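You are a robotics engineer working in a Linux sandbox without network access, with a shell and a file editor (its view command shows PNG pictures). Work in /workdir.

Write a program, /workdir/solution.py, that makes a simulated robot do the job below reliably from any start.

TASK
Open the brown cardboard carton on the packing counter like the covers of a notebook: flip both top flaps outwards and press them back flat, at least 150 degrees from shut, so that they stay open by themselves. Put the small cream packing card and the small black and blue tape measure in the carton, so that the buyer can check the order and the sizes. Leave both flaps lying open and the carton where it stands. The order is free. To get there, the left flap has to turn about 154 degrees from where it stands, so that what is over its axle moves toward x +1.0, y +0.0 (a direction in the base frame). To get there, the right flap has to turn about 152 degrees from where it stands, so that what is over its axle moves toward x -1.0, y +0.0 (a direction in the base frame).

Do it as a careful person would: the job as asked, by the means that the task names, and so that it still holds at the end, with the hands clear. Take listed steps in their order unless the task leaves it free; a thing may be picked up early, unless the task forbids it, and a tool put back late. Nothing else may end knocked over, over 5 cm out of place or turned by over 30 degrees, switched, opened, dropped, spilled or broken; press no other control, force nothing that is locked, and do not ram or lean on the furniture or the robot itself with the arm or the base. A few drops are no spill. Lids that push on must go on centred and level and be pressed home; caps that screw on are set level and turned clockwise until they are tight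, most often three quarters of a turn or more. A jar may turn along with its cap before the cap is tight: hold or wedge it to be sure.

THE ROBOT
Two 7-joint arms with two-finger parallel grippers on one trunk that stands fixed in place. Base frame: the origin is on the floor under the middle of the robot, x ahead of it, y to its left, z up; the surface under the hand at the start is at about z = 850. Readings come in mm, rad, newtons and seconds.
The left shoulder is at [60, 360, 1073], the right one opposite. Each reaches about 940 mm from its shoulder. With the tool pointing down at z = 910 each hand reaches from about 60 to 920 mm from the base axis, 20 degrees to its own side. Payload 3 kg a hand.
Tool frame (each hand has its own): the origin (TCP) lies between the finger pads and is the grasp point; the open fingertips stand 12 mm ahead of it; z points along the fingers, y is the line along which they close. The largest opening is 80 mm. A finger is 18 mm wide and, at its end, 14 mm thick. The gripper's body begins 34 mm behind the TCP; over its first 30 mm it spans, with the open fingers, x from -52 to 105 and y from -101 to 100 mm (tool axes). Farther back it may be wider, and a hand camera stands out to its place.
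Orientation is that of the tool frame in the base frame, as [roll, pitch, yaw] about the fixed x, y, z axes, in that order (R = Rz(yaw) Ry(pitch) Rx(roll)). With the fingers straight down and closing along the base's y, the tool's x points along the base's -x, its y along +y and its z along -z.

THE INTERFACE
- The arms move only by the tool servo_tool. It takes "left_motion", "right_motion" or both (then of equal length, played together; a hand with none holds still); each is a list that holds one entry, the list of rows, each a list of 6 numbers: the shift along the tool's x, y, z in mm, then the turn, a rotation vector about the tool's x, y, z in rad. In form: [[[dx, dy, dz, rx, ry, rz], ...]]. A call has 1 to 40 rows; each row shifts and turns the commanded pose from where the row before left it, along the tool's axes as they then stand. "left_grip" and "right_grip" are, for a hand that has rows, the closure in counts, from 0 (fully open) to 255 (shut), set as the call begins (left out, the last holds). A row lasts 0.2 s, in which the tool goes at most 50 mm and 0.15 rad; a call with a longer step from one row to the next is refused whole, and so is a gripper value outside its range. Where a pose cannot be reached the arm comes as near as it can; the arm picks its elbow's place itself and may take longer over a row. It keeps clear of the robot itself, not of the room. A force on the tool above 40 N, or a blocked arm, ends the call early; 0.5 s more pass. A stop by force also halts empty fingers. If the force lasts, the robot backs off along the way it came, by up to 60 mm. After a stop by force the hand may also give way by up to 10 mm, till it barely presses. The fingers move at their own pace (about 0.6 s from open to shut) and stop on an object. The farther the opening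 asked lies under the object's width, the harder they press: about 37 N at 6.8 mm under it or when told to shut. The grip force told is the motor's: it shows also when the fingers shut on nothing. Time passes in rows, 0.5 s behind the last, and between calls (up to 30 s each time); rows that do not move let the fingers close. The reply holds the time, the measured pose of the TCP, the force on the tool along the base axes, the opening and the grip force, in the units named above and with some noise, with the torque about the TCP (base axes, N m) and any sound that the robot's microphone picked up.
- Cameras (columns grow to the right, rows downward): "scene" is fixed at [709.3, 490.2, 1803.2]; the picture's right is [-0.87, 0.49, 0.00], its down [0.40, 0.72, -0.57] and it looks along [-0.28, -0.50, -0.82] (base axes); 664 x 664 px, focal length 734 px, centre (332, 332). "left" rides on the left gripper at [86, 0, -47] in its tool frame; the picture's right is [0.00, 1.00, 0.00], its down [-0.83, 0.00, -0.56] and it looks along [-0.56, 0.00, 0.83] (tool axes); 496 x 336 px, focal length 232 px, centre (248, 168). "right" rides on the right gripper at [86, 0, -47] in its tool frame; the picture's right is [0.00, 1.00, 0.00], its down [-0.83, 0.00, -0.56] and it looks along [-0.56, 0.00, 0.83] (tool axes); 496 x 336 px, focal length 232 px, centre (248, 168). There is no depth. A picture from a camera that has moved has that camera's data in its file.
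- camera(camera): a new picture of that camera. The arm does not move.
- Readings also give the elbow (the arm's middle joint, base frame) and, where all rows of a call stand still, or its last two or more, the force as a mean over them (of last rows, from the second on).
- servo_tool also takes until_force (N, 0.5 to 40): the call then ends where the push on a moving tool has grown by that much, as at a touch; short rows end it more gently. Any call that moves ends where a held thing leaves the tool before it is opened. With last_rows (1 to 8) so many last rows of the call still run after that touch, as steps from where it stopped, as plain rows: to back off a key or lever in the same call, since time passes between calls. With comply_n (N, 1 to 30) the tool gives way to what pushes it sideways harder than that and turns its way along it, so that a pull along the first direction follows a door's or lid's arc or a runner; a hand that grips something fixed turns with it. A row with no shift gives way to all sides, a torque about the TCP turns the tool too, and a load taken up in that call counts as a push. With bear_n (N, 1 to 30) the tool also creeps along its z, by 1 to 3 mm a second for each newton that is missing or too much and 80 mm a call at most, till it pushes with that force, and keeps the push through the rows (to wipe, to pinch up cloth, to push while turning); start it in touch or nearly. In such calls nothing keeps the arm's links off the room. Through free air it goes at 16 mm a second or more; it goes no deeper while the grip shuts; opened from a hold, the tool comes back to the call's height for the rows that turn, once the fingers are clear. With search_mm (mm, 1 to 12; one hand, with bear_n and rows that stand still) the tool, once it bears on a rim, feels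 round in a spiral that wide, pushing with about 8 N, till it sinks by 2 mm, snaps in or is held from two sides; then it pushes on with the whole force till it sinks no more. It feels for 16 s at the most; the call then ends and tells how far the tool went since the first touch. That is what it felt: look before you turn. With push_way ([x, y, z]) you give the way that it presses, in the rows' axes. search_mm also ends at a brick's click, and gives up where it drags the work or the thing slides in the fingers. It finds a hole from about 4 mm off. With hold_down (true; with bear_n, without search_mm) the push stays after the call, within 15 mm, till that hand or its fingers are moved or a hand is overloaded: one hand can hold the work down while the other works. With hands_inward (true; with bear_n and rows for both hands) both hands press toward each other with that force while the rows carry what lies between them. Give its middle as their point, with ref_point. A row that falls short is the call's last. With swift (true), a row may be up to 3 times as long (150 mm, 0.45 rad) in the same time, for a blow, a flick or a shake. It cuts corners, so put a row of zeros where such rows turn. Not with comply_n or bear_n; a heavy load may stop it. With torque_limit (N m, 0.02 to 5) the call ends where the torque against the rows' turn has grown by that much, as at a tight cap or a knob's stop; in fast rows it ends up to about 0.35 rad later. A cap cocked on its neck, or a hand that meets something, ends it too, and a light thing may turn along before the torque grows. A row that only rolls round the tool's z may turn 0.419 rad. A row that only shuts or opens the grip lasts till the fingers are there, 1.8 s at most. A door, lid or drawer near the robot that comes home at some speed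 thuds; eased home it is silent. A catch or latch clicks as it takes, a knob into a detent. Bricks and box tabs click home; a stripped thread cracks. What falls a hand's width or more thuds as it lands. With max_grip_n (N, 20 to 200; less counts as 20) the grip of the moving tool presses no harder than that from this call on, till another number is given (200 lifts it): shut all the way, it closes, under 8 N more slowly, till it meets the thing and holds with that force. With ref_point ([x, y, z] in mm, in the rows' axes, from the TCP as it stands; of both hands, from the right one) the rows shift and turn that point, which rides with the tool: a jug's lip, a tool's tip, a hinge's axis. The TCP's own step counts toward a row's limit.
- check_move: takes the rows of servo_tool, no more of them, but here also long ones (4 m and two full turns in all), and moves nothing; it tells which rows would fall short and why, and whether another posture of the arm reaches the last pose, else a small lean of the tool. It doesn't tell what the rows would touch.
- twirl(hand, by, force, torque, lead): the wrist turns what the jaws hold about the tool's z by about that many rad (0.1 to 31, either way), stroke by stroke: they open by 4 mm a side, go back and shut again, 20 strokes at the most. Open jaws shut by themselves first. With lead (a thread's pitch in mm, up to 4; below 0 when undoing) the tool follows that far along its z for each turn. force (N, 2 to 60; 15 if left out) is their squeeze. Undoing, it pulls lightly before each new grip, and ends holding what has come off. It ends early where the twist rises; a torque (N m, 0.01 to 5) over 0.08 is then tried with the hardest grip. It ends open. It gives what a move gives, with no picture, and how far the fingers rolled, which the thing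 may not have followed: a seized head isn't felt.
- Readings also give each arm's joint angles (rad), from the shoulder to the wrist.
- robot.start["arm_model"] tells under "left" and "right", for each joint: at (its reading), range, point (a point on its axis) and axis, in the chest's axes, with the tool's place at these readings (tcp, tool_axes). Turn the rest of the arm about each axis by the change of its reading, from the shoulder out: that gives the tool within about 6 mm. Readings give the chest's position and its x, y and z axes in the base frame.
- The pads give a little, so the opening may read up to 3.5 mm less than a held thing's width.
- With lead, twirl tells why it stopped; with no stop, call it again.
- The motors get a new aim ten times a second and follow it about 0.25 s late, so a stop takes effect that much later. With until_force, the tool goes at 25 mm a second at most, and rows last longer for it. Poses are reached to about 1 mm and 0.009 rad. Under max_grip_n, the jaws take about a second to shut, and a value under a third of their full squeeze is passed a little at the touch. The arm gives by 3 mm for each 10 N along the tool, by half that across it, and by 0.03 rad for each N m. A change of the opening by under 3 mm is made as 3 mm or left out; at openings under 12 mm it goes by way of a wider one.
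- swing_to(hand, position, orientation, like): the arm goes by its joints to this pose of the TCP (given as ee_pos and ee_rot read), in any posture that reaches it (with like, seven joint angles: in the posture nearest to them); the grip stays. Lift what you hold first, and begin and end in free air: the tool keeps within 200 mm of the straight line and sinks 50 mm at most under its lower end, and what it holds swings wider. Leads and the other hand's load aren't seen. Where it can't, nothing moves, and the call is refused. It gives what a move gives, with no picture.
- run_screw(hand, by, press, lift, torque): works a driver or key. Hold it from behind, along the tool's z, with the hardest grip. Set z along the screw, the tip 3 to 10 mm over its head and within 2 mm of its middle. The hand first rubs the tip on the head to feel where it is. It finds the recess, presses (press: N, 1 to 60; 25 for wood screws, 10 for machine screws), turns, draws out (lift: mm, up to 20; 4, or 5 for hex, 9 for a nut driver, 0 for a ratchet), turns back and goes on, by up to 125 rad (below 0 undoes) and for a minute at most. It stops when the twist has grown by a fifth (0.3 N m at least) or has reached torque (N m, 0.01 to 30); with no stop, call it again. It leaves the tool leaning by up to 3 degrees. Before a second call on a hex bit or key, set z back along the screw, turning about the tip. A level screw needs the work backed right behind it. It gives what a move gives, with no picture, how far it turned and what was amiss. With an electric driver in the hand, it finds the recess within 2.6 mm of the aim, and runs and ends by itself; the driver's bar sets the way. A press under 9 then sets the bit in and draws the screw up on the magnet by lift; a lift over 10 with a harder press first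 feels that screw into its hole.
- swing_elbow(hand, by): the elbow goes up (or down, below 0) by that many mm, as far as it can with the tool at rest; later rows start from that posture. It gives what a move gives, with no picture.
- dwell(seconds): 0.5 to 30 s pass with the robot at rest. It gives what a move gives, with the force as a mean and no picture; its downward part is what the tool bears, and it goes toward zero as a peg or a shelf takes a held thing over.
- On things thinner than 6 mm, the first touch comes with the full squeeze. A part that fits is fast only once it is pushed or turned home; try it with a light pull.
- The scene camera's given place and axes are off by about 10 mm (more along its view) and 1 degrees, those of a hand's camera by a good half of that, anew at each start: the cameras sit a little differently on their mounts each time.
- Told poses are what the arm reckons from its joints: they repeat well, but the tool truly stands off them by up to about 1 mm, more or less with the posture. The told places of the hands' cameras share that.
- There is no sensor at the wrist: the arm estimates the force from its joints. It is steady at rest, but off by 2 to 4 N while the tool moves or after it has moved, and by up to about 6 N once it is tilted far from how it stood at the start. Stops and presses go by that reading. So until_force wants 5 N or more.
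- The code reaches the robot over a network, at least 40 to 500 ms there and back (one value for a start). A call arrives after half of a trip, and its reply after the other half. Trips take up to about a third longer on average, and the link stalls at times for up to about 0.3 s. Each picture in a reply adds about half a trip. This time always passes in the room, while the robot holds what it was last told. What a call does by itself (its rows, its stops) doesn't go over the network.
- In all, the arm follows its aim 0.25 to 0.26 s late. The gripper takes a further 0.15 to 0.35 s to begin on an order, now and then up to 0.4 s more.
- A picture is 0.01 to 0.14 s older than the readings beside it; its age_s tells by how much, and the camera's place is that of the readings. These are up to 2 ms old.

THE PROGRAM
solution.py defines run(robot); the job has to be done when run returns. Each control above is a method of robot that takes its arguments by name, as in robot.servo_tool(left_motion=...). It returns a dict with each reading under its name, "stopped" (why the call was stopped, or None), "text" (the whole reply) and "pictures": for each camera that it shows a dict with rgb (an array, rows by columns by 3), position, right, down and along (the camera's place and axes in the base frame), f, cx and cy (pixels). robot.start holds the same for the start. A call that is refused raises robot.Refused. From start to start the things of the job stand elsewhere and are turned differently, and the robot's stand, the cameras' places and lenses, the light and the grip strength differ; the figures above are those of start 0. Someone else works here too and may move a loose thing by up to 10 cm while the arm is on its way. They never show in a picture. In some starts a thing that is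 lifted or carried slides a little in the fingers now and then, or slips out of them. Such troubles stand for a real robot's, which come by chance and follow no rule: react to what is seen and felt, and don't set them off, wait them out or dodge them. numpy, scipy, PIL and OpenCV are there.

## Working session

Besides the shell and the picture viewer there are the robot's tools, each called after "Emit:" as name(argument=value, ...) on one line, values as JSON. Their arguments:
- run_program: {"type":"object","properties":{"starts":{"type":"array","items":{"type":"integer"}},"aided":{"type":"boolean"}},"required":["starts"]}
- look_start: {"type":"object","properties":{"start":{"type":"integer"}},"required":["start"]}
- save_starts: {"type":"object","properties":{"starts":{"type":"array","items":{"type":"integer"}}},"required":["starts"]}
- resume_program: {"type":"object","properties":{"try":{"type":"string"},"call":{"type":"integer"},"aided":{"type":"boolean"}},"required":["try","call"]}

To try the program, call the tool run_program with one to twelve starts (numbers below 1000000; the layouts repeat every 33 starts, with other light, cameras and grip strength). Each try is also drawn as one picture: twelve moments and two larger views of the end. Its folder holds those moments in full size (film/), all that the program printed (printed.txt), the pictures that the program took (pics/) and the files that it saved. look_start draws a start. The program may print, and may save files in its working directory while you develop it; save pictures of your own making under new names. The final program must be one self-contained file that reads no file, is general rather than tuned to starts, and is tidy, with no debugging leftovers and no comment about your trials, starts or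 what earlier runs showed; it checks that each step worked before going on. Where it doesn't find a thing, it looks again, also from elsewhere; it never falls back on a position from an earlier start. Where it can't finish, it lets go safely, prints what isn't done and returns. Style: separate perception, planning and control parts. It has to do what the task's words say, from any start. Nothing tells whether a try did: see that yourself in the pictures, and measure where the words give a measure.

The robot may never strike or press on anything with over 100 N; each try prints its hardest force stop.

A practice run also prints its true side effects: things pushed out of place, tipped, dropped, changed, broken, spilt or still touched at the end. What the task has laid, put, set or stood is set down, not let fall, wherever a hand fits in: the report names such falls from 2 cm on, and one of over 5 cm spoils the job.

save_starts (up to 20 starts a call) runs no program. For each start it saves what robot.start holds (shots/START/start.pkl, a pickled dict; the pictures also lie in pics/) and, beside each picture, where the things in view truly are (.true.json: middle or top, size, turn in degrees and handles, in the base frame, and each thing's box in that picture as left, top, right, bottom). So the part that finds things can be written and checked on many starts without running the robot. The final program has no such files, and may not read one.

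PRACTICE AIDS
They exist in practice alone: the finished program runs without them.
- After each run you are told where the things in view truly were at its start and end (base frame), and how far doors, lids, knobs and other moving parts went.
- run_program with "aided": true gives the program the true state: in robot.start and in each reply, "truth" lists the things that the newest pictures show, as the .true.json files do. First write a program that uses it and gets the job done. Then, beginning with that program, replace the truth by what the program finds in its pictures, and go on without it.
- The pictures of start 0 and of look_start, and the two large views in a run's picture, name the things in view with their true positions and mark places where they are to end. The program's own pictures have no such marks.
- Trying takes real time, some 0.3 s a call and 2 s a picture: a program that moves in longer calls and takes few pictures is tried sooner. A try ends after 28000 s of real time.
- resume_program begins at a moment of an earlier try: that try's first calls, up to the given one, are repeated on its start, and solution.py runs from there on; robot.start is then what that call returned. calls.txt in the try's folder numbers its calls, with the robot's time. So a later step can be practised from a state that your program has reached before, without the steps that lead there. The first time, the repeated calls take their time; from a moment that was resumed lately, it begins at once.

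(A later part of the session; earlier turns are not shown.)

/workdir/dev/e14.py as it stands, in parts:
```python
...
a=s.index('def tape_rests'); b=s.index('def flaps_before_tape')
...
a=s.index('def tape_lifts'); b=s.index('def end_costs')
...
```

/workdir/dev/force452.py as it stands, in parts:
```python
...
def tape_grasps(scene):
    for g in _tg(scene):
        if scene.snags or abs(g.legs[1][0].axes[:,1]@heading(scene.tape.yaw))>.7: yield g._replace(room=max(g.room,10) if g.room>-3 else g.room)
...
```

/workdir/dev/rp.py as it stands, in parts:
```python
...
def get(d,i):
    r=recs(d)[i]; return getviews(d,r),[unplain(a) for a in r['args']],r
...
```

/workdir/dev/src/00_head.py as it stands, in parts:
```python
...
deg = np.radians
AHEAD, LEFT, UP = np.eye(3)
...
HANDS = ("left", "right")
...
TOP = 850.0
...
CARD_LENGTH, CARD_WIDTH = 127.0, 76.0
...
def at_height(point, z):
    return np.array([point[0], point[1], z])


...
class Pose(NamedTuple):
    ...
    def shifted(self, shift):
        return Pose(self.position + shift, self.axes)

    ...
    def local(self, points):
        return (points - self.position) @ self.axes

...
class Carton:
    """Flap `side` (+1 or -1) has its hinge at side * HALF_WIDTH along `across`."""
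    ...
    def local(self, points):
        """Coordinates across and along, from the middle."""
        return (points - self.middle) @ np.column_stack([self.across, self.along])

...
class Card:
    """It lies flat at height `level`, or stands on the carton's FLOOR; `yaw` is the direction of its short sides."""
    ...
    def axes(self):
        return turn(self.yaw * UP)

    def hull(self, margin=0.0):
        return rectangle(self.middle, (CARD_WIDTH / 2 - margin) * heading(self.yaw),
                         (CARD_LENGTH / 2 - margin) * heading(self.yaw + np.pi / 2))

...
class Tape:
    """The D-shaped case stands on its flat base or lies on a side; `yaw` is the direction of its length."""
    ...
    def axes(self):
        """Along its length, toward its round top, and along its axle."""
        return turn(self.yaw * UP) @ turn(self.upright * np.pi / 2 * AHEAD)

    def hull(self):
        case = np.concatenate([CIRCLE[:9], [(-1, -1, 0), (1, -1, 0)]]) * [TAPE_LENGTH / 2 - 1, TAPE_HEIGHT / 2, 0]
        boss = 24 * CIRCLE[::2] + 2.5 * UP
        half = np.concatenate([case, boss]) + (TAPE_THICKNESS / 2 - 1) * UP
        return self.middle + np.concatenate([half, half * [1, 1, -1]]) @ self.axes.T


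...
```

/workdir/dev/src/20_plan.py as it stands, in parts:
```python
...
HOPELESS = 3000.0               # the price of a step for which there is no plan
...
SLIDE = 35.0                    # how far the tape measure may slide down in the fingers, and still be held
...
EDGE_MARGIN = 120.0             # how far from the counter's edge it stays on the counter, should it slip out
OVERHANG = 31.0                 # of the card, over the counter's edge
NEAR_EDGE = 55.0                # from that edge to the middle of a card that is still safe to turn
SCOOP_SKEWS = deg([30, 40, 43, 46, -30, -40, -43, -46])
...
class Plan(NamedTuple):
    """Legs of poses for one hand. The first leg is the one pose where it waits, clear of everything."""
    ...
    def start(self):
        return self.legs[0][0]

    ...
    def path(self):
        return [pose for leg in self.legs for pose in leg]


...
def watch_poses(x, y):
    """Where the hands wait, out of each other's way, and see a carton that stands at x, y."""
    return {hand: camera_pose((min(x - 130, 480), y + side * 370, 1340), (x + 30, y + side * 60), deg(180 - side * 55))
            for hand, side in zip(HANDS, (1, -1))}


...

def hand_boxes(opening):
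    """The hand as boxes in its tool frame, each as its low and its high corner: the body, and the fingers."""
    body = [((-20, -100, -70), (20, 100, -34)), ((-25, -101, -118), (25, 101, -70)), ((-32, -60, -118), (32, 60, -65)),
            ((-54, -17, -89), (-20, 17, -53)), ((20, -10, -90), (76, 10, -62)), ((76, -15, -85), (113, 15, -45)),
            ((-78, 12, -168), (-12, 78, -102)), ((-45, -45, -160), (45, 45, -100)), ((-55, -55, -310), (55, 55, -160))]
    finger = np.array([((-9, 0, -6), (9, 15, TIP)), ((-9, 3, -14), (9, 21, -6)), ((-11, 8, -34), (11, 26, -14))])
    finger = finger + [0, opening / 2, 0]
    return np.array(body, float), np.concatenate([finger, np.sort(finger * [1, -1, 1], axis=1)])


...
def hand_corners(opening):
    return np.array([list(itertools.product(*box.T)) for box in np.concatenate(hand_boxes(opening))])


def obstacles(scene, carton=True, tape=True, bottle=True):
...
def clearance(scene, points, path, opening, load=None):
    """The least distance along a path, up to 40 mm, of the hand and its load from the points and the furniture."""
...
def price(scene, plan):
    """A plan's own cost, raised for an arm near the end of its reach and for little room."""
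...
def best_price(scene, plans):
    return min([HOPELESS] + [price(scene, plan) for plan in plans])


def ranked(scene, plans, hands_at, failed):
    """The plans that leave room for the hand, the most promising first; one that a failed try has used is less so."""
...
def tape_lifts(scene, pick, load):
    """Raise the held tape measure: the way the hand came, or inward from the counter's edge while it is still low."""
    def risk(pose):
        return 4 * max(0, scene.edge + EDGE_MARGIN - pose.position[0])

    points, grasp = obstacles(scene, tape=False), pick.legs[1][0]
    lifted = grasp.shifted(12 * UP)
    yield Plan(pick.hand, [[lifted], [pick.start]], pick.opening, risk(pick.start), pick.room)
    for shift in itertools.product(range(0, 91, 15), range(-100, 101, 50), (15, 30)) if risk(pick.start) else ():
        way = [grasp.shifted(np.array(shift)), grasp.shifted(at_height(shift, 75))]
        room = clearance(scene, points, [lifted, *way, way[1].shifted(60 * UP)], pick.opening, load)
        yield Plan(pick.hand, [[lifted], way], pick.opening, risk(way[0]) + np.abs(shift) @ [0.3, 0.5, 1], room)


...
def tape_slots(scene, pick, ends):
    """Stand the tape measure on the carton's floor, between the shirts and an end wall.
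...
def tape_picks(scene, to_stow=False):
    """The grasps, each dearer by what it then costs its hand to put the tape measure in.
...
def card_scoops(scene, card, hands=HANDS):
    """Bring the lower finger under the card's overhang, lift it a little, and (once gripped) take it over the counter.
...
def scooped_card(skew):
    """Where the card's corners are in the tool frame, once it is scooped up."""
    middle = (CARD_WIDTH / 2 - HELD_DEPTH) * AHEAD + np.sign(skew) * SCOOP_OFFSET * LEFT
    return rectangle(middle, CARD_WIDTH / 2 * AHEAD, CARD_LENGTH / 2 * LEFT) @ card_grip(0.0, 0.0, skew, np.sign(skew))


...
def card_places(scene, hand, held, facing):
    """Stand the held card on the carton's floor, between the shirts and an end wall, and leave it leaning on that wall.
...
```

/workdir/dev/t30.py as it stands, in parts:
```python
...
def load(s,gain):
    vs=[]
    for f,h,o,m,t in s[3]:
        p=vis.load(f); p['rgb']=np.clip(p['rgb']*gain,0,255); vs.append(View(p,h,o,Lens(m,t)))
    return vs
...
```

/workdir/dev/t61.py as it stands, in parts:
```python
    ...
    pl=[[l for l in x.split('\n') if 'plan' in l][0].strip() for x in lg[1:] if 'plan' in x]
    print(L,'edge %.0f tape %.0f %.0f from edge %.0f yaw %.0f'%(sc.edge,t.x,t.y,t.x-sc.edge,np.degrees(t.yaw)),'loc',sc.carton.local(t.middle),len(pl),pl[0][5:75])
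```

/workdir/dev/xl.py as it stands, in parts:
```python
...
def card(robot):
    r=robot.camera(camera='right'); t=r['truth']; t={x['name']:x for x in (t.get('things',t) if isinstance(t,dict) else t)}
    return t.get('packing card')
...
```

```bash
cd /workdir; python3 - <<'E'
from PIL import Image, ImageDraw
import json
d='runs/101_start463/pics/'
names=['043_right','050_right','059_left','064_left','069_left','082_left']
W,H=496,336
im=Image.new('RGB',(W*3,H*2))
for i,n in enumerate(names):
    p=Image.open(d+n+'.png').convert('RGB')
    ImageDraw.Draw(p).text((4,4),n,fill=(255,0,0))
    im.paste(p,((i%3)*W,(i//3)*H))
    j=json.load(open(d+n+'.json')); print(n,{k:j[k] for k in j if k in('position','along','right','time')})
im.save('dev/z463.png')
E
sed -n 48,78p runs/101_start463/calls.txt | tr '\n' ';'; ls runs/101_start463/film
```

```text
043_right {'position': [361.7, 234.6, 1037.3], 'right': [-0.6782, -0.7349, 0.0029], 'along': [-0.1865, 0.1682, -0.9679]}
050_right {'position': [377.6, 215.2, 965.9], 'right': [-0.6958, -0.7182, 0.0058], 'along': [-0.1775, 0.1641, -0.9704]}
059_left {'position': [411.1, 476.0, 1340.3], 'right': [0.8178, 0.5678, -0.0946], 'along': [0.2643, -0.5163, -0.8147]}
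064_left {'position': [288.2, 297.4, 1033.0], 'right': [0.6553, 0.7554, -0.0019], 'along': [0.2841, -0.2488, -0.926]}
069_left {'position': [277.1, 311.3, 959.8], 'right': [0.6885, 0.7252, -0.002], 'along': [0.2724, -0.2611, -0.9262]}
082_left {'position': [586.3, 271.4, 1107.4], 'right': [0.9978, 0.0665, -0.0009], 'along': [0.0241, -0.3748, -0.9268]}
48 125.3 s servo_tool;49 125.6 s camera;50 130.1 s check_move;51 131.1 s servo_tool;52 135.0 s servo_tool;53 135.3 s camera;54 137.7 s servo_tool;55 138.3 s check_move;56 142.1 s servo_tool;57 142.5 s check_move;58 145.8 s servo_tool;59 148.3 s servo_tool;60 153.3 s servo_tool;61 155.1 s servo_tool;62 157.0 s servo_tool;63 157.3 s camera;64 157.9 s check_move;65 161.5 s servo_tool;66 163.9 s servo_tool;67 164.3 s camera;68 164.8 s camera;69 166.0 s check_move;70 169.6 s servo_tool;71 170.0 s camera;72 170.6 s check_move;73 171.6 s servo_tool;74 173.1 s servo_tool;75 175.5 s servo_tool;76 177.1 s servo_tool;77 182.2 s servo_tool;78 183.4 s servo_tool;00_0s.png
01_16s.png
02_58s.png
03_82s.png
04_99s.png
05_121s.png
06_155s.png
07_183s.png
08_223s.png
09_266s.png
10_319s.png
11_365s.png
```

View /workdir/dev/z463.png

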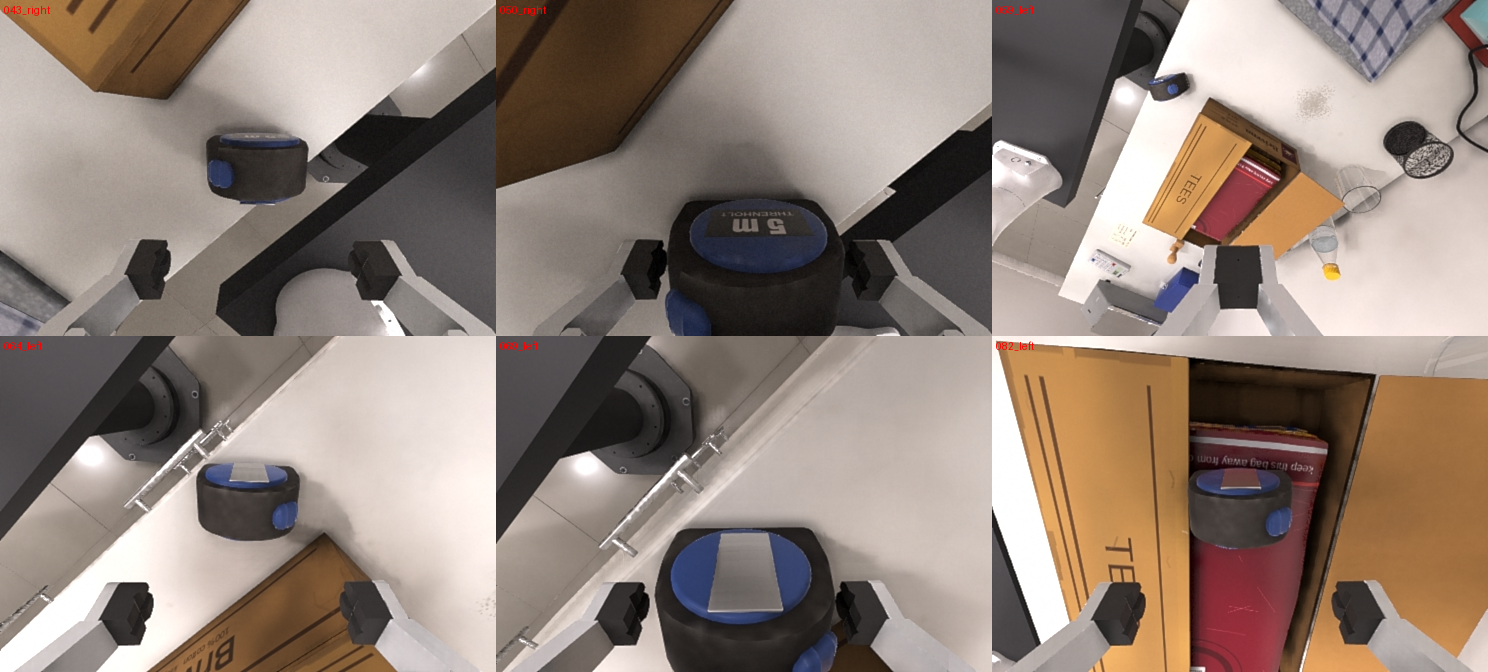

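```bash
cd /workdir; cat > solution.py <<'E'
def run(robot):
    s=robot.start
    print({k:s[k] for k in ('left_ee_pos','left_ee_rot','left_ft_force','left_gripper_width','stopped') if k in s})
    robot.camera(camera='scene'); robot.camera(camera='right')
E
```

```text
(no output)
```

Emit:
resume_program(try="101_start463", call=56)

```text
start 463: the program ran to its end; ended at 143 s after 2 calls; force stops 0; side effects: tape measure is still touched; picture: runs/102_start463/film.png
truly, at the start (base frame, mm): left flap middle [599.0, 110.0, 952.0], turned to 10.8 degrees (shut 0.0, open 170.0); right flap middle [475.0, 102.0, 954.0], turned to 12.9 degrees (shut 0.0, open 170.0); packing card middle [410.0, -320.0, 850.0], turned -90.0 degrees; unsealed red-marked Brivenn t-shirt carton middle [537.0, 106.0, 895.0], turned -176.0 degrees; tape measure middle [332.0, 260.0, 883.0], turned 47.0 degrees; lid middle [800.0, 200.0, 1060.0], turned -90.0 degrees; rubber stamp middle [580.0, -230.0, 889.0], turned -90.0 degrees; bagged t-shirt middle [535.0, 104.0, 917.0]; bagged t-shirt middle [536.0, 107.0, 892.0]
truly, at the end (base frame, mm): left flap middle [728.0, 113.0, 957.0], turned to 163.6 degrees (shut 0.0, open 170.0); right flap middle [494.0, 117.0, 941.0], turned to -0.0 degrees (shut 0.0, open 170.0); packing card middle [410.0, -320.0, 850.0], turned -90.0 degrees; unsealed red-marked Brivenn t-shirt carton middle [554.0, 116.0, 895.0], turned 179.0 degrees; tape measure middle [422.0, 361.0, 957.0], turned 47.0 degrees; bagged t-shirt middle [551.0, 114.0, 917.0]; bagged t-shirt middle [552.0, 116.0, 892.0]; bagged t-shirt middle [553.0, 119.0, 867.0]; handkerchief middle [479.0, 682.0, 863.0], its own corners [[654.0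, 498.0, 865.0], [658.0, 834.0, 862.0], [323.0, 852.0, 864.0], [319.0, 515.0, 863.0]], 100% lying open; tabletop ironing board middle [480.0, 680.0, 856.0], turned 90.0 degrees; top packing counter drawer middle [513.0, 150.0, 662.0], slid to 0.0 (shut 0.0, open 488.0); tumbler middle [800.0, 320.0, 896.0], turned -90.0 degrees; pen pot middle [810.0, 460.0, 899.0], turned -90.0 degrees; water bottle middle [816.0, 197.0, 959.0], turned -90.0 degrees; rubber stamp middle [580.0, -230.0, 889.0], turned -90.0 degrees
truly, parts that move: left flap turns from 0 (shut) to 170 (open) degrees: 10.8 at the start, 10.4 to 166.7 on the way, 163.6 at the end; right flap turns from 0 (shut) to 170 (open) degrees: 12.9 at the start, -0 to 12.9 on the way, -0 at the end; cash box key turns from 0 (shut) to 90 (open) degrees: 0 at the start, 0 to 0 on the way, 0 at the end; cash box lid turns from 0 (shut) to 105 (open) degrees: -0 at the start, -0 to -0 on the way, -0 at the end; iron heat dial turns from 0 (shut) to 270 (open) degrees: 0 at the start, 0 to 0 on the way, 0 at the end; top packing counter drawer slides from 0 (shut) to 488 (open) mm: 0 at the start, 0 to 0 on the way, 0 at the end
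{'left_ee_pos': [421.0, 361.0, 970.4], 'left_ee_rot': [3.141, -0.208, 2.382], 'left_ft_force': [0.5, 0.4, -4.8], 'left_gripper_width': 69.0, 'stopped': None}
```

Emit:
resume_program(try="101_start463", call=58)

```text
start 463: the program ran to its end; ended at 147 s after 2 calls; force stops 0; side effects: tape measure is still touched; picture: runs/103_start463/film.png
truly, at the start (base frame, mm): left flap middle [599.0, 110.0, 952.0], turned to 10.8 degrees (shut 0.0, open 170.0); right flap middle [475.0, 102.0, 954.0], turned to 12.9 degrees (shut 0.0, open 170.0); packing card middle [410.0, -320.0, 850.0], turned -90.0 degrees; unsealed red-marked Brivenn t-shirt carton middle [537.0, 106.0, 895.0], turned -176.0 degrees; tape measure middle [332.0, 260.0, 883.0], turned 47.0 degrees; lid middle [800.0, 200.0, 1060.0], turned -90.0 degrees; rubber stamp middle [580.0, -230.0, 889.0], turned -90.0 degrees; bagged t-shirt middle [535.0, 104.0, 917.0]; bagged t-shirt middle [536.0, 107.0, 892.0]
truly, at the end (base frame, mm): left flap middle [728.0, 113.0, 957.0], turned to 163.6 degrees (shut 0.0, open 170.0); right flap middle [494.0, 117.0, 941.0], turned to -0.0 degrees (shut 0.0, open 170.0); packing card middle [410.0, -320.0, 850.0], turned -90.0 degrees; unsealed red-marked Brivenn t-shirt carton middle [554.0, 116.0, 895.0], turned 179.0 degrees; tape measure middle [591.0, 212.0, 1033.0], turned 4.0 degrees; bagged t-shirt middle [551.0, 114.0, 917.0]; bagged t-shirt middle [552.0, 116.0, 892.0]; bagged t-shirt middle [553.0, 119.0, 867.0]; lid middle [831.0, 194.0, 1061.0], turned -90.0 degrees; water bottle middle [816.0, 197.0, 959.0], turned -90.0 degrees; tumbler middle [800.0, 320.0, 896.0], turned -90.0 degrees; tape dispenser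 middle [810.0, -20.0, 886.0], turned -90.0 degrees; pen pot middle [810.0, 460.0, 899.0], turned -90.0 degrees; top packing counter drawer middle [513.0, 150.0, 662.0], slid to 0.0 (shut 0.0, open 488.0); rubber stamp middle [580.0, -230.0, 889.0], turned -90.0 degrees
truly, parts that move: left flap turns from 0 (shut) to 170 (open) degrees: 10.8 at the start, 10.8 to 163.6 on the way, 163.6 at the end; right flap turns from 0 (shut) to 170 (open) degrees: 12.9 at the start, -0 to 12.9 on the way, -0 at the end; top packing counter drawer slides from 0 (shut) to 488 (open) mm: 0 at the start, 0 to 0 on the way, 0 at the end
{'left_ee_pos': [590.6, 212.8, 1045.4], 'left_ee_rot': [3.141, -0.213, 1.635], 'left_ft_force': [0.0, -1.0, -3.1], 'left_gripper_width': 69.0, 'stopped': None}
```

```bash
cd /workdir; cp dev/old/solution_101.py solution.py; md5sum solution.py
```

```text
a967ee41b42351142640a46020500962  solution.py
```

```bash
cd /workdir; cat > solution.py <<'E'
def run(robot):
    s=robot.start
    print({k:s[k] for k in ('left_ee_pos','left_ee_rot','left_ft_force','left_gripper_width','stopped') if k in s})
    robot.camera(camera='scene')
E
```

```text
(no output)
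```

Emit:
resume_program(try="101_start463", call=54)

```text
start 463: the program ran to its end; ended at 138 s after 1 calls; force stops 0; side effects: tape measure is still touched; picture: runs/104_start463/film.png
truly, at the start (base frame, mm): left flap middle [599.0, 110.0, 952.0], turned to 10.8 degrees (shut 0.0, open 170.0); right flap middle [475.0, 102.0, 954.0], turned to 12.9 degrees (shut 0.0, open 170.0); packing card middle [410.0, -320.0, 850.0], turned -90.0 degrees; unsealed red-marked Brivenn t-shirt carton middle [537.0, 106.0, 895.0], turned -176.0 degrees; tape measure middle [332.0, 260.0, 883.0], turned 47.0 degrees; lid middle [800.0, 200.0, 1060.0], turned -90.0 degrees; rubber stamp middle [580.0, -230.0, 889.0], turned -90.0 degrees; bagged t-shirt middle [535.0, 104.0, 917.0]; bagged t-shirt middle [536.0, 107.0, 892.0]
truly, at the end (base frame, mm): left flap middle [715.0, 117.0, 954.0], turned to 166.7 degrees (shut 0.0, open 170.0); right flap middle [480.0, 103.0, 941.0], turned to -0.0 degrees (shut 0.0, open 170.0); packing card middle [410.0, -320.0, 850.0], turned -90.0 degrees; unsealed red-marked Brivenn t-shirt carton middle [540.0, 106.0, 895.0], turned -176.0 degrees; tape measure middle [332.0, 260.0, 883.0], turned 47.0 degrees; bagged t-shirt middle [538.0, 107.0, 892.0]; bagged t-shirt middle [537.0, 104.0, 917.0]; bagged t-shirt middle [539.0, 109.0, 867.0]; top packing counter drawer middle [513.0, 150.0, 662.0], slid to 0.0 (shut 0.0, open 488.0); rubber stamp middle [580.0, -230.0, 889.0], turned -90.0 degrees; tabletop ironing board middle [480.0, 680.0, 856.0], turned 90.0 degrees; handkerchief middle [479.0, 682.0, 863.0], its own corners [[654.0, 498.0, 865.0], [658.0, 834.0, 862.0], [323.0, 852.0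, 864.0], [319.0, 515.0, 863.0]], 100% lying open
truly, parts that move: left flap turns from 0 (shut) to 170 (open) degrees: 10.8 at the start, 10.4 to 166.7 on the way, 166.7 at the end; right flap turns from 0 (shut) to 170 (open) degrees: 12.9 at the start, -0 to 12.9 on the way, -0 at the end; cash box key turns from 0 (shut) to 90 (open) degrees: 0 at the start, 0 to 0 on the way, 0 at the end; cash box lid turns from 0 (shut) to 105 (open) degrees: -0 at the start, -0 to -0 on the way, -0 at the end; iron heat dial turns from 0 (shut) to 270 (open) degrees: 0 at the start, 0 to 0 on the way, 0 at the end; top packing counter drawer slides from 0 (shut) to 488 (open) mm: 0 at the start, 0 to 0 on the way, 0 at the end
{'left_ee_pos': [330.9, 260.1, 896.2], 'left_ee_rot': [-3.14, -0.211, 2.38], 'left_ft_force': [-0.6, -0.1, -0.8], 'left_gripper_width': 69.0, 'stopped': None}
```

```bash
cd /workdir; cp dev/old/solution_101.py solution.py; md5sum solution.py; ls runs/104_start463/pics runs/102_start463/pics
```

```text
a967ee41b42351142640a46020500962  solution.py
runs/102_start463/pics:
075_scene.json
075_scene.png
076_right.json
076_right.png

runs/104_start463/pics:
073_scene.json
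073_scene.png
```

```bash
cd /workdir; cat > dev/t87.py <<'E'
exec(open('/workdir/dev/rp.py').read())
lay=pickle.load(open('/tmp/lay.pkl','rb')); sc=lay[1][1]
sc.carton=Carton(540.5,105,deg(3.8),deg(166.5),0.); sc.tape=Tape(331,260,deg(46.4),TOP,True); sc.unseen={'tape'}
g=Pose(np.array([330.9,260.1,896.2]),Rotation.from_euler('xyz',[-3.14,-0.211,2.38]).as_matrix())
pick=Plan('left',[[g.shifted(-75*g.axes[:,2])],[g]],80.,0,20)
load=g.local(np.concatenate([sc.tape.hull(),sc.tape.hull()-SLIDE*UP]))
for p in ranked(sc,tape_lifts(sc,pick,load),{'left':g,'right':g},[])[:6]: print([ (q.position-g.position).round().tolist() for q in p.path],round(p.room,1),round(price(sc,p)))
print(sc.edge, g.axes)
E
python3 dev/t87.py; cat > solution.py <<'E'
import numpy as np
from scipy.spatial.transform import Rotation
def run(robot):
    s=robot.start; R=Rotation.from_euler('xyz',s['left_ee_rot']).as_matrix()
    def go(d,n=1):
        r=robot.servo_tool(left_motion=[[[*(np.array(d,float)@R/n),0,0,0]]*n])
        t=robot.camera(camera='scene')['truth']; t=t.get('things',t) if isinstance(t,dict) else t
        print(r['left_ee_pos'],r['left_ft_force'],r['left_moment'],r['left_elbow'],[(x['centre'],x['yaw']) for x in t if 'carton' in x['name'] or 'tape m' in x['name']])
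    go((0,0,12))
    for i in range(5): go((18,20,0.6),2)
    go((0,0,60),4)
E
```

```text
[[0.0, 0.0, 12.0], [90.0, 100.0, 15.0], [90.0, 100.0, 75.0]] 7.3 130
[[0.0, 0.0, 12.0], [90.0, 100.0, 30.0], [90.0, 100.0, 75.0]] 7.5 144
[[0.0, 0.0, 12.0], [75.0, 100.0, 15.0], [75.0, 100.0, 75.0]] 7.5 167
[[0.0, 0.0, 12.0], [75.0, 100.0, 30.0], [75.0, 100.0, 75.0]] 11.0 171
[[0.0, 0.0, 12.0], [60.0, 100.0, 30.0], [60.0, 100.0, 75.0]] 13.4 219
[[0.0, 0.0, 12.0], [60.0, 100.0, 15.0], [60.0, 100.0, 75.0]] 7.5 222
296.3182300422708 [[-0.7  0.7 -0.2]
 [ 0.7  0.7  0.1]
 [ 0.2 -0.  -1. ]]
```

Emit:
resume_program(try="101_start463", call=54, aided=true)

```text
start 463: the program ran to its end; ended at 150 s after 14 calls; force stops 0; side effects: tape measure is still touched; picture: runs/105_start463/film.png
truly, at the start (base frame, mm): left flap middle [599.0, 110.0, 952.0], turned to 10.8 degrees (shut 0.0, open 170.0); right flap middle [475.0, 102.0, 954.0], turned to 12.9 degrees (shut 0.0, open 170.0); packing card middle [410.0, -320.0, 850.0], turned -90.0 degrees; unsealed red-marked Brivenn t-shirt carton middle [537.0, 106.0, 895.0], turned -176.0 degrees; tape measure middle [332.0, 260.0, 883.0], turned 47.0 degrees; lid middle [800.0, 200.0, 1060.0], turned -90.0 degrees; rubber stamp middle [580.0, -230.0, 889.0], turned -90.0 degrees; bagged t-shirt middle [535.0, 104.0, 917.0]; bagged t-shirt middle [536.0, 107.0, 892.0]
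truly, at the end (base frame, mm): left flap middle [721.0, 115.0, 956.0], turned to 164.9 degrees (shut 0.0, open 170.0); right flap middle [486.0, 109.0, 941.0], turned to -0.0 degrees (shut 0.0, open 170.0); packing card middle [410.0, -320.0, 850.0], turned -90.0 degrees; unsealed red-marked Brivenn t-shirt carton middle [547.0, 110.0, 895.0], turned -178.0 degrees; tape measure middle [422.0, 359.0, 958.0], turned 47.0 degrees; bagged t-shirt middle [543.0, 108.0, 917.0]; bagged t-shirt middle [544.0, 111.0, 892.0]; bagged t-shirt middle [545.0, 113.0, 867.0]; handkerchief middle [479.0, 682.0, 863.0], its own corners [[654.0, 498.0, 865.0], [658.0, 834.0, 862.0], [323.0, 852.0, 864.0], [319.0, 515.0, 863.0]], 100% lying open; tabletop ironing board middle [480.0, 680.0, 856.0], turned 90.0 degrees; top packing counter drawer middle [513.0, 150.0, 662.0], slid to 0.0 (shut 0.0, open 488.0); tumbler middle [800.0, 320.0, 896.0], turned -90.0 degrees; pen pot middle [810.0, 460.0, 899.0], turned -90.0 degrees; water bottle middle [806.0, 199.0, 958.0], turned -90.0 degrees; lid middle [812.0, 198.0, 1061.0], turned -90.0 degrees; rubber stamp middle [580.0, -230.0, 889.0], turned -90.0 degrees
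truly, parts that move: left flap turns from 0 (shut) to 170 (open) degrees: 10.8 at the start, 10.8 to 166.7 on the way, 164.9 at the end; right flap turns from 0 (shut) to 170 (open) degrees: 12.9 at the start, -0 to 12.9 on the way, -0 at the end; top packing counter drawer slides from 0 (shut) to 488 (open) mm: 0 at the start, 0 to 0 on the way, 0 at the end
[330.5, 260.6, 908.0] [0.3, 1.0, -3.6] [-0.12, 0.0, 0.0] [2.1, 336.0, 1393.1] [([540.0, 106.0, 895.0], -176.0), ([331.0, 260.0, 896.0], 47.0)]
[349.3, 280.9, 909.2] [0.0, 1.1, -2.7] [-0.16, -0.08, -0.08] [17.0, 335.0, 1396.1] [([540.0, 106.0, 895.0], -176.0), ([350.0, 280.0, 896.0], 47.0)]
[366.9, 299.8, 909.2] [-1.5, 0.4, -2.9] [-0.17, -0.18, -0.1] [31.9, 336.1, 1398.0] [([546.0, 110.0, 895.0], -178.0), ([368.0, 299.0, 896.0], 47.0)]
[385.1, 320.0, 909.7] [0.1, -0.7, -2.4] [-0.08, -0.22, -0.02] [49.0, 338.0, 1399.1] [([547.0, 110.0, 895.0], -178.0), ([386.0, 320.0, 897.0], 47.0)]
[403.1, 339.8, 910.7] [-0.5, -0.7, -3.3] [-0.03, -0.09, 0.01] [64.9, 341.9, 1399.0] [([547.0, 110.0, 895.0], -178.0), ([404.0, 340.0, 898.0], 47.0)]
[420.7, 360.5, 909.8] [0.0, 0.2, -3.9] [-0.07, -0.05, -0.06] [82.1, 347.0, 1399.0] [([547.0, 110.0, 895.0], -178.0), ([421.0, 360.0, 897.0], 47.0)]
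[421.0, 359.6, 971.0] [0.1, 0.5, -3.2] [-0.06, -0.11, -0.1] [34.2, 338.0, 1397.9] [([547.0, 110.0, 895.0], -178.0), ([422.0, 359.0, 958.0], 47.0)]
```

```bash
cd /workdir; cp dev/old/solution_101.py solution.py; md5sum solution.py; ls runs/105_start463/pics
```

```text
a967ee41b42351142640a46020500962  solution.py
074_scene.json
074_scene.png
076_scene.json
076_scene.png
078_scene.json
078_scene.png
080_scene.json
080_scene.png
082_scene.json
082_scene.png
084_scene.json
084_scene.png
086_scene.json
086_scene.png
```

```bash
cd /workdir; python3 - <<'E'
from PIL import Image
d='runs/105_start463/pics/'
im=Image.new('RGB',(1500,620))
for i,n in enumerate(['076','078','080']):
    p=Image.open(d+n+'_scene.png').convert('RGB').crop((250,370,490,660)).resize((500,604),Image.LANCZOS); im.paste(p,(i*500,0))
im.save('dev/a.png')
E
```

```text
(no output)
```

View /workdir/dev/a.png

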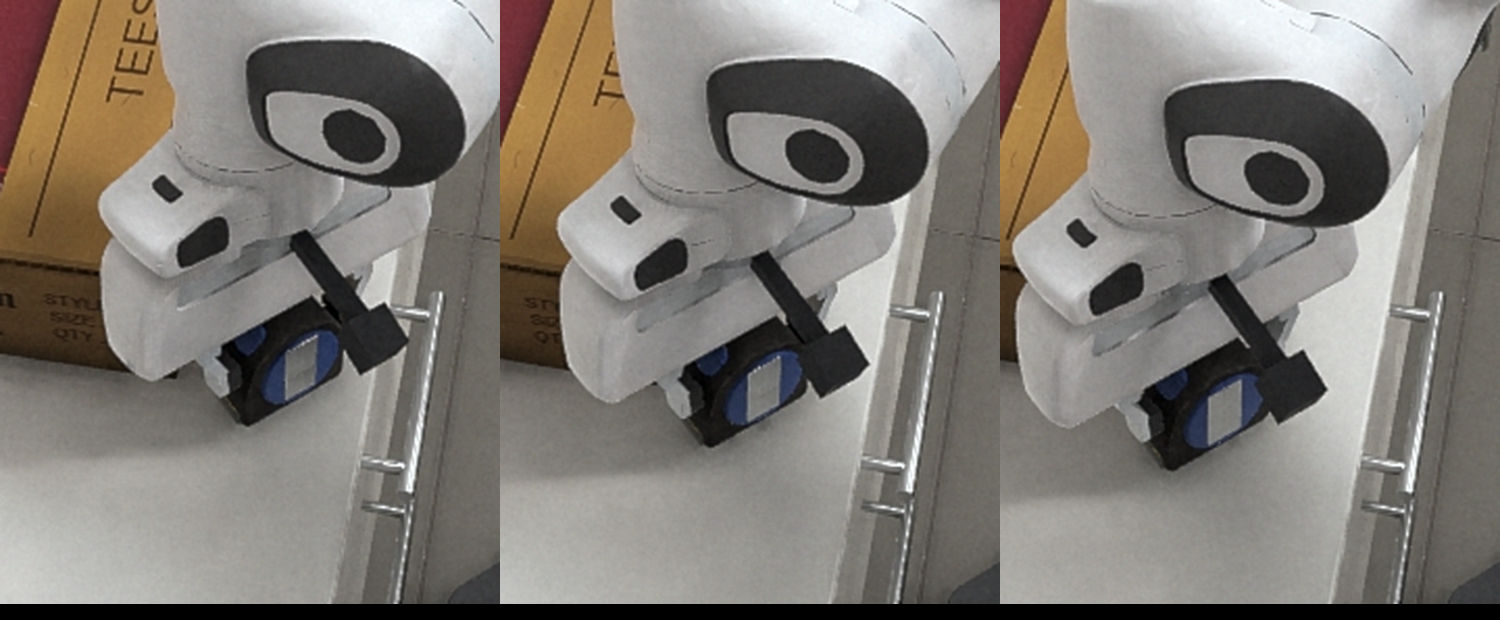

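```bash
cd /workdir; cat > dev/t88.py <<'E'
exec(open('/workdir/dev/rp.py').read())
lay=pickle.load(open('/tmp/lay.pkl','rb')); part=int(sys.argv[1])
old=hand_boxes
def new(o):
    b,f=old(o); return np.concatenate([b,[((-31,-80,-70),(-20,80,-37)),((-43,-52,-89),(-31,52,-43))]]),f
def use(f):
    globals()['hand_boxes']=f; hand_corners.cache_clear()
def key(p): return (p.hand,*p.start.position.round(1),*p.start.axes.ravel().round(2))
def cmp(name,fn,s):
    use(old); A=list(fn()); use(new); B=list(fn()); use(old)
    if not A or min(price(s,p) for p in A)>=HOPELESS: return name+' none',None
    a=min(A,key=lambda p:price(s,p)); same=[p for p in B if key(p)==key(a)]
    r=same[0].room if same else -99; pb=best_price(s,B)
    return '%s %.0f>%.0f (%.0f>%.0f)'%(name,a.room,r,price(s,a),pb),a
t0=time.time()
for L in sorted(lay)[part::2]:
    d,s=lay[L]; s.unseen=set(); out=[]
    both=min(s.carton.plus_angle,s.carton.minus_angle)>2
    t,g=cmp('grasp',lambda:tape_grasps(s),s); out.append(t)
    o=replace(s,carton=replace(s.carton,plus_angle=deg(166),minus_angle=deg(166)))
    if both:
        t,pick=cmp('pick',lambda:tape_picks(s),s); out.append(t)
        if pick: out.append(cmp('slot',lambda:tape_slots(s,pick,{1:0,-1:0}),s)[0])
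    o.unseen={'tape'}
    out.append(cmp('cardplace',lambda:card_places(o,'right',scooped_card(SCOOP_SKEWS[1]),1),o)[0])
    goal=Card(o.edge+CARD_WIDTH/2-OVERHANG,o.card.y,0.,TOP)
    out.append(cmp('scoop',lambda:card_scoops(o,goal),o)[0])
    print(L,' | '.join(out),flush=True)
    if time.time()-t0>150: break
E
(OMP_NUM_THREADS=1 timeout 200 python3 dev/t88.py 0 > /tmp/m0.txt 2>&1 &) ; OMP_NUM_THREADS=1 timeout 200 python3 dev/t88.py 1 > /tmp/m1.txt 2>&1; sleep 15; cat /tmp/m0.txt /tmp/m1.txt | sort -n
```

```text
0 grasp 37>37 (18>18) | pick 37>37 (481>481) | slot none | cardplace 7>7 (178>178) | scoop 23>18 (347>354)
1 grasp 29>29 (24>24) | cardplace 7>7 (180>180) | scoop 23>18 (347>354)
2 grasp 13>7 (63>71) | pick 7>7 (154>172) | slot 10>5 (72>106) | cardplace 7>7 (178>178) | scoop 23>18 (347>354)
3 grasp 40>40 (4>4) | pick 33>33 (107>126) | slot 10>5 (77>112) | cardplace 7>7 (178>178) | scoop 23>18 (347>354)
4 grasp 20>19 (23>26) | cardplace 7>7 (178>178) | scoop 6>6 (252>252)
5 grasp 17>17 (16>16) | pick 8>8 (211>278) | slot 7>3 (85>197) | cardplace 7>7 (191>191) | scoop 23>18 (347>354)
6 grasp 40>40 (18>18) | cardplace 7>7 (222>222) | scoop 6>6 (137>137)
7 grasp 14>14 (55>55) | pick 13>13 (176>203) | slot 7>3 (86>198) | cardplace 7>7 (185>185) | scoop 23>18 (347>354)
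8 grasp 14>14 (87>87) | pick 14>14 (381>381) | slot none | cardplace 7>7 (192>192) | scoop 23>18 (347>354)
9 grasp 31>31 (21>21) | pick 31>31 (482>482) | slot none | cardplace 8>8 (181>181) | scoop 6>-9 (129>129)
10 grasp 38>38 (11>11) | pick 40>40 (82>102) | slot 10>5 (63>98) | cardplace 8>8 (182>182) | scoop 6>6 (68>68)
11 grasp 40>40 (8>8) | cardplace 7>7 (193>193) | scoop 23>18 (347>354)
12 grasp 40>40 (8>8) | cardplace 7>7 (195>195) | scoop 23>18 (27>34)
13 grasp 14>14 (71>71) | pick 12>12 (435>435) | slot none | cardplace 7>7 (175>175) | scoop 23>18 (347>354)
14 grasp 40>40 (6>6) | pick 40>40 (98>118) | slot 10>5 (53>88) | cardplace 7>7 (185>185) | scoop 6>6 (125>125)
15 grasp 19>19 (62>62) | cardplace 7>7 (176>176) | scoop 6>6 (82>82)
16 grasp 22>22 (9>9) | pick 16>16 (101>109) | slot 10>5 (66>101) | cardplace 7>7 (179>179) | scoop 6>-2 (116>116)
17 grasp 40>40 (9>9) | cardplace 7>7 (210>210) | scoop 6>6 (68>68)
18 grasp 31>31 (21>21) | pick 22>22 (106>123) | slot 10>5 (75>109) | cardplace 7>7 (179>179) | scoop 6>6 (99>99)
19 grasp 40>40 (5>5) | pick 13>13 (167>168) | slot 11>11 (56>56) | cardplace 9>9 (194>194) | scoop 13>11 (75>80)
20 grasp 29>29 (44>44) | pick 17>17 (118>129) | slot 10>5 (71>106) | cardplace 7>7 (176>176) | scoop 23>18 (347>354)
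21 grasp 40>40 (3>3) | pick 40>40 (76>95) | slot 10>5 (58>92) | cardplace 8>8 (179>179) | scoop 23>18 (347>354)
22 grasp 40>40 (0>0) | cardplace 7>7 (186>186) | scoop 23>18 (347>354)
23 grasp 30>19 (2>6) | cardplace 7>7 (194>194) | scoop 23>18 (27>34)
24 grasp 40>40 (9>9) | pick 40>40 (87>106) | slot 10>5 (70>105) | cardplace 7>7 (181>181) | scoop 23>18 (347>354)
25 grasp 40>40 (1>1) | pick 15>15 (227>235) | slot 10>5 (108>143) | cardplace 7>7 (206>206) | scoop 23>18 (27>34)
26 grasp 29>26 (18>18) | pick 18>16 (85>108) | slot 10>5 (50>85) | cardplace 7>7 (176>176) | scoop 23>18 (347>354)
27 grasp 12>12 (103>103) | pick 12>12 (414>428) | slot none | cardplace 7>7 (179>179) | scoop 6>6 (100>100)
28 grasp 40>40 (12>12) | pick 32>32 (130>150) | slot 10>5 (54>89) | cardplace 7>7 (192>192) | scoop 6>6 (88>88)
29 grasp 19>19 (44>44) | cardplace 7>7 (174>174) | scoop 23>18 (347>354)
31 grasp 40>40 (13>13) | cardplace 7>7 (195>195) | scoop 6>6 (114>114)
```

```bash
cd /workdir; python3 - <<'E'
def sub(f,a,b):
    s=open(f).read(); assert s.count(a)==1,(f,a,s.count(a)); open(f,'w').write(s.replace(a,b))
P='dev/src/20_plan.py'
sub(P,"""OVERHANG = 31.0 ""","""SIDEWAYS_ROOM = 10.0            # kept free round a hand that takes it past the carton, which slides at a graze
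OVERHANG = 31.0 """)
sub(P,"""    for shift in itertools.product(range(0, 91, 15), range(-100, 101, 50), (15, 30)) if risk(pick.start) else ():
        way = [grasp.shifted(np.array(shift)), grasp.shifted(at_height(shift, 75))]
        room = clearance(scene, points, [lifted, *way, way[1].shifted(60 * UP)], pick.opening, load)
        yield Plan(pick.hand, [[lifted], way], pick.opening, risk(way[0]) + np.abs(shift) @ [0.3, 0.5, 1], room)
""","""    for shift in itertools.product(range(0, 91, 15), range(-150, 151, 50), (15, 30)) if risk(pick.start) else ():
        way = [grasp.shifted(np.array(shift)), grasp.shifted(at_height(shift, 75))]
        room = clearance(scene, points, [lifted, *way, way[1].shifted(60 * UP)], pick.opening, load) - SIDEWAYS_ROOM
        yield Plan(pick.hand, [[lifted], way], pick.opening, risk(way[0]) + np.abs(shift) @ [0.3, 0.5, 1], room)
""")
E
python3 dev/t87.py | head -6; cat > dev/t89.py <<'E'
exec(open('/workdir/dev/rp.py').read())
lay=pickle.load(open('/tmp/lay.pkl','rb'))
old=hand_boxes
def new(o):
    b,f=old(o); return np.concatenate([b,[((-31,-80,-70),(-20,80,-37)),((-43,-52,-89),(-31,52,-43))]]),f
for L in sorted(lay):
    d,s=lay[L]; s.unseen=set()
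    if s.tape.x>s.edge+125: continue
    picks=ranked(s,tape_picks(s),watch_poses(s.carton.x,s.carton.y),[])[:3]
    for pick in picks:
        g=pick.legs[1][0]; load=g.local(np.concatenate([s.tape.hull(),s.tape.hull()-SLIDE*UP])); u=replace(s,unseen={'tape'}); out=[]
        for m in (0.,10.):
            SIDEWAYS_ROOM=m; t0=time.time()
            p=ranked(u,tape_lifts(u,pick,load),{h:g for h in HANDS},[])[0]; dt=time.time()-t0
            hand_boxes=new; r=clearance(u,obstacles(u),p.path,pick.opening,load); hand_boxes=old
            out.append('%s wide-model room %.0f'%((p.path[1].position-g.position).round().astype(int).tolist(),r))
        print(L,'from edge %.0f'%(s.tape.x-s.edge),pick.hand,' -> '.join(out),'%.1fs'%dt,flush=True)
E
OMP_NUM_THREADS=1 timeout 200 python3 dev/t89.py
```

```text
[[0.0, 0.0, 12.0], [11.0, -11.0, 73.0]] 20 296
[[0.0, 0.0, 12.0], [60.0, 100.0, 30.0], [60.0, 100.0, 75.0]] 3.4 326
[[0.0, 0.0, 12.0], [90.0, 150.0, 30.0], [90.0, 150.0, 75.0]] 0.9 342
[[0.0, 0.0, 12.0], [75.0, 100.0, 30.0], [75.0, 100.0, 75.0]] 1.0 350
[[0.0, 0.0, 12.0], [75.0, 150.0, 30.0], [75.0, 150.0, 75.0]] 1.6 355
[[0.0, 0.0, 12.0], [45.0, 150.0, 30.0], [45.0, 150.0, 75.0]] 4.9 358
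0 from edge 119 left [0, 0, 75] wide-model room 40 -> [0, 0, 75] wide-model room 40 0.3s
0 from edge 119 left [21, 15, 70] wide-model room 37 -> [21, 15, 70] wide-model room 37 0.0s
0 from edge 119 left [0, 0, 75] wide-model room 40 -> [0, 0, 75] wide-model room 40 0.3s
1 from edge 36 right [15, 0, 15] wide-model room 7 -> [0, 0, 15] wide-model room 21 0.3s
1 from edge 36 left [90, 100, 30] wide-model room -1 -> [12, -10, 73] wide-model room 3 0.4s
1 from edge 36 right [45, 50, 15] wide-model room 6 -> [30, 50, 15] wide-model room 17 0.4s
3 from edge 77 left [45, 0, 15] wide-model room 31 -> [45, 0, 15] wide-model room 31 0.4s
3 from edge 77 left [45, 0, 15] wide-model room 24 -> [45, 0, 15] wide-model room 24 0.4s
3 from edge 77 left [45, 0, 15] wide-model room 32 -> [45, 0, 15] wide-model room 32 0.4s
4 from edge 49 right [45, 50, 30] wide-model room 6 -> [0, 0, 75] wide-model room 19 0.4s
4 from edge 49 left [75, 150, 30] wide-model room 6 -> [0, 0, 75] wide-model room 19 0.4s
4 from edge 49 right [45, 50, 30] wide-model room 7 -> [0, 0, 75] wide-model room 21 0.4s
10 from edge 75 left [45, 0, 15] wide-model room 40 -> [45, 0, 15] wide-model room 40 0.3s
10 from edge 75 left [45, 0, 15] wide-model room 40 -> [45, 0, 15] wide-model room 40 0.3s
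10 from edge 75 left [45, 0, 15] wide-model room 40 -> [45, 0, 15] wide-model room 40 0.3s
13 from edge 71 right [60, -50, 15] wide-model room 8 -> [16, -27, 68] wide-model room 8 0.2s
13 from edge 71 right [45, -50, 15] wide-model room 7 -> [-22, -13, 70] wide-model room 11 0.2s
13 from edge 71 right [45, -50, 15] wide-model room 5 -> [45, -50, 15] wide-model room 5 0.1s
14 from edge 107 left [15, 0, 15] wide-model room 40 -> [15, 0, 15] wide-model room 40 0.3s
14 from edge 107 left [15, 0, 15] wide-model room 40 -> [15, 0, 15] wide-model room 40 0.3s
14 from edge 107 left [15, 0, 15] wide-model room 40 -> [15, 0, 15] wide-model room 40 0.3s
16 from edge 60 left [60, 0, 15] wide-model room 10 -> [2, -16, 73] wide-model room 10 0.2s
16 from edge 60 left [60, 0, 15] wide-model room 10 -> [2, -16, 73] wide-model room 10 0.2s
16 from edge 60 left [60, 0, 15] wide-model room 10 -> [3, -26, 70] wide-model room 10 0.2s
19 from edge 73 left [60, 0, 15] wide-model room 17 -> [60, 0, 15] wide-model room 17 0.4s
19 from edge 73 left [60, 0, 15] wide-model room 17 -> [60, 0, 15] wide-model room 17 0.5s
19 from edge 73 left [60, 0, 15] wide-model room 17 -> [60, 0, 15] wide-model room 17 0.4s
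22 from edge 38 left [90, 0, 15] wide-model room 21 -> [90, 0, 15] wide-model room 21 0.3s
22 from edge 38 left [90, 0, 15] wide-model room 24 -> [90, 0, 15] wide-model room 24 0.3s
22 from edge 38 left [90, 0, 15] wide-model room 13 -> [90, 0, 30] wide-model room 19 0.3s
24 from edge 85 left [45, 0, 15] wide-model room 40 -> [45, 0, 15] wide-model room 40 0.3s
24 from edge 85 left [45, 0, 15] wide-model room 40 -> [45, 0, 15] wide-model room 40 0.2s
24 from edge 85 left [45, 0, 15] wide-model room 40 -> [45, 0, 15] wide-model room 40 0.2s
28 from edge 108 left [15, 0, 15] wide-model room 39 -> [15, 0, 15] wide-model room 39 0.2s
28 from edge 108 left [15, 0, 15] wide-model room 40 -> [15, 0, 15] wide-model room 40 0.2s
28 from edge 108 left [15, 0, 15] wide-model room 40 -> [15, 0, 15] wide-model room 40 0.3s
```

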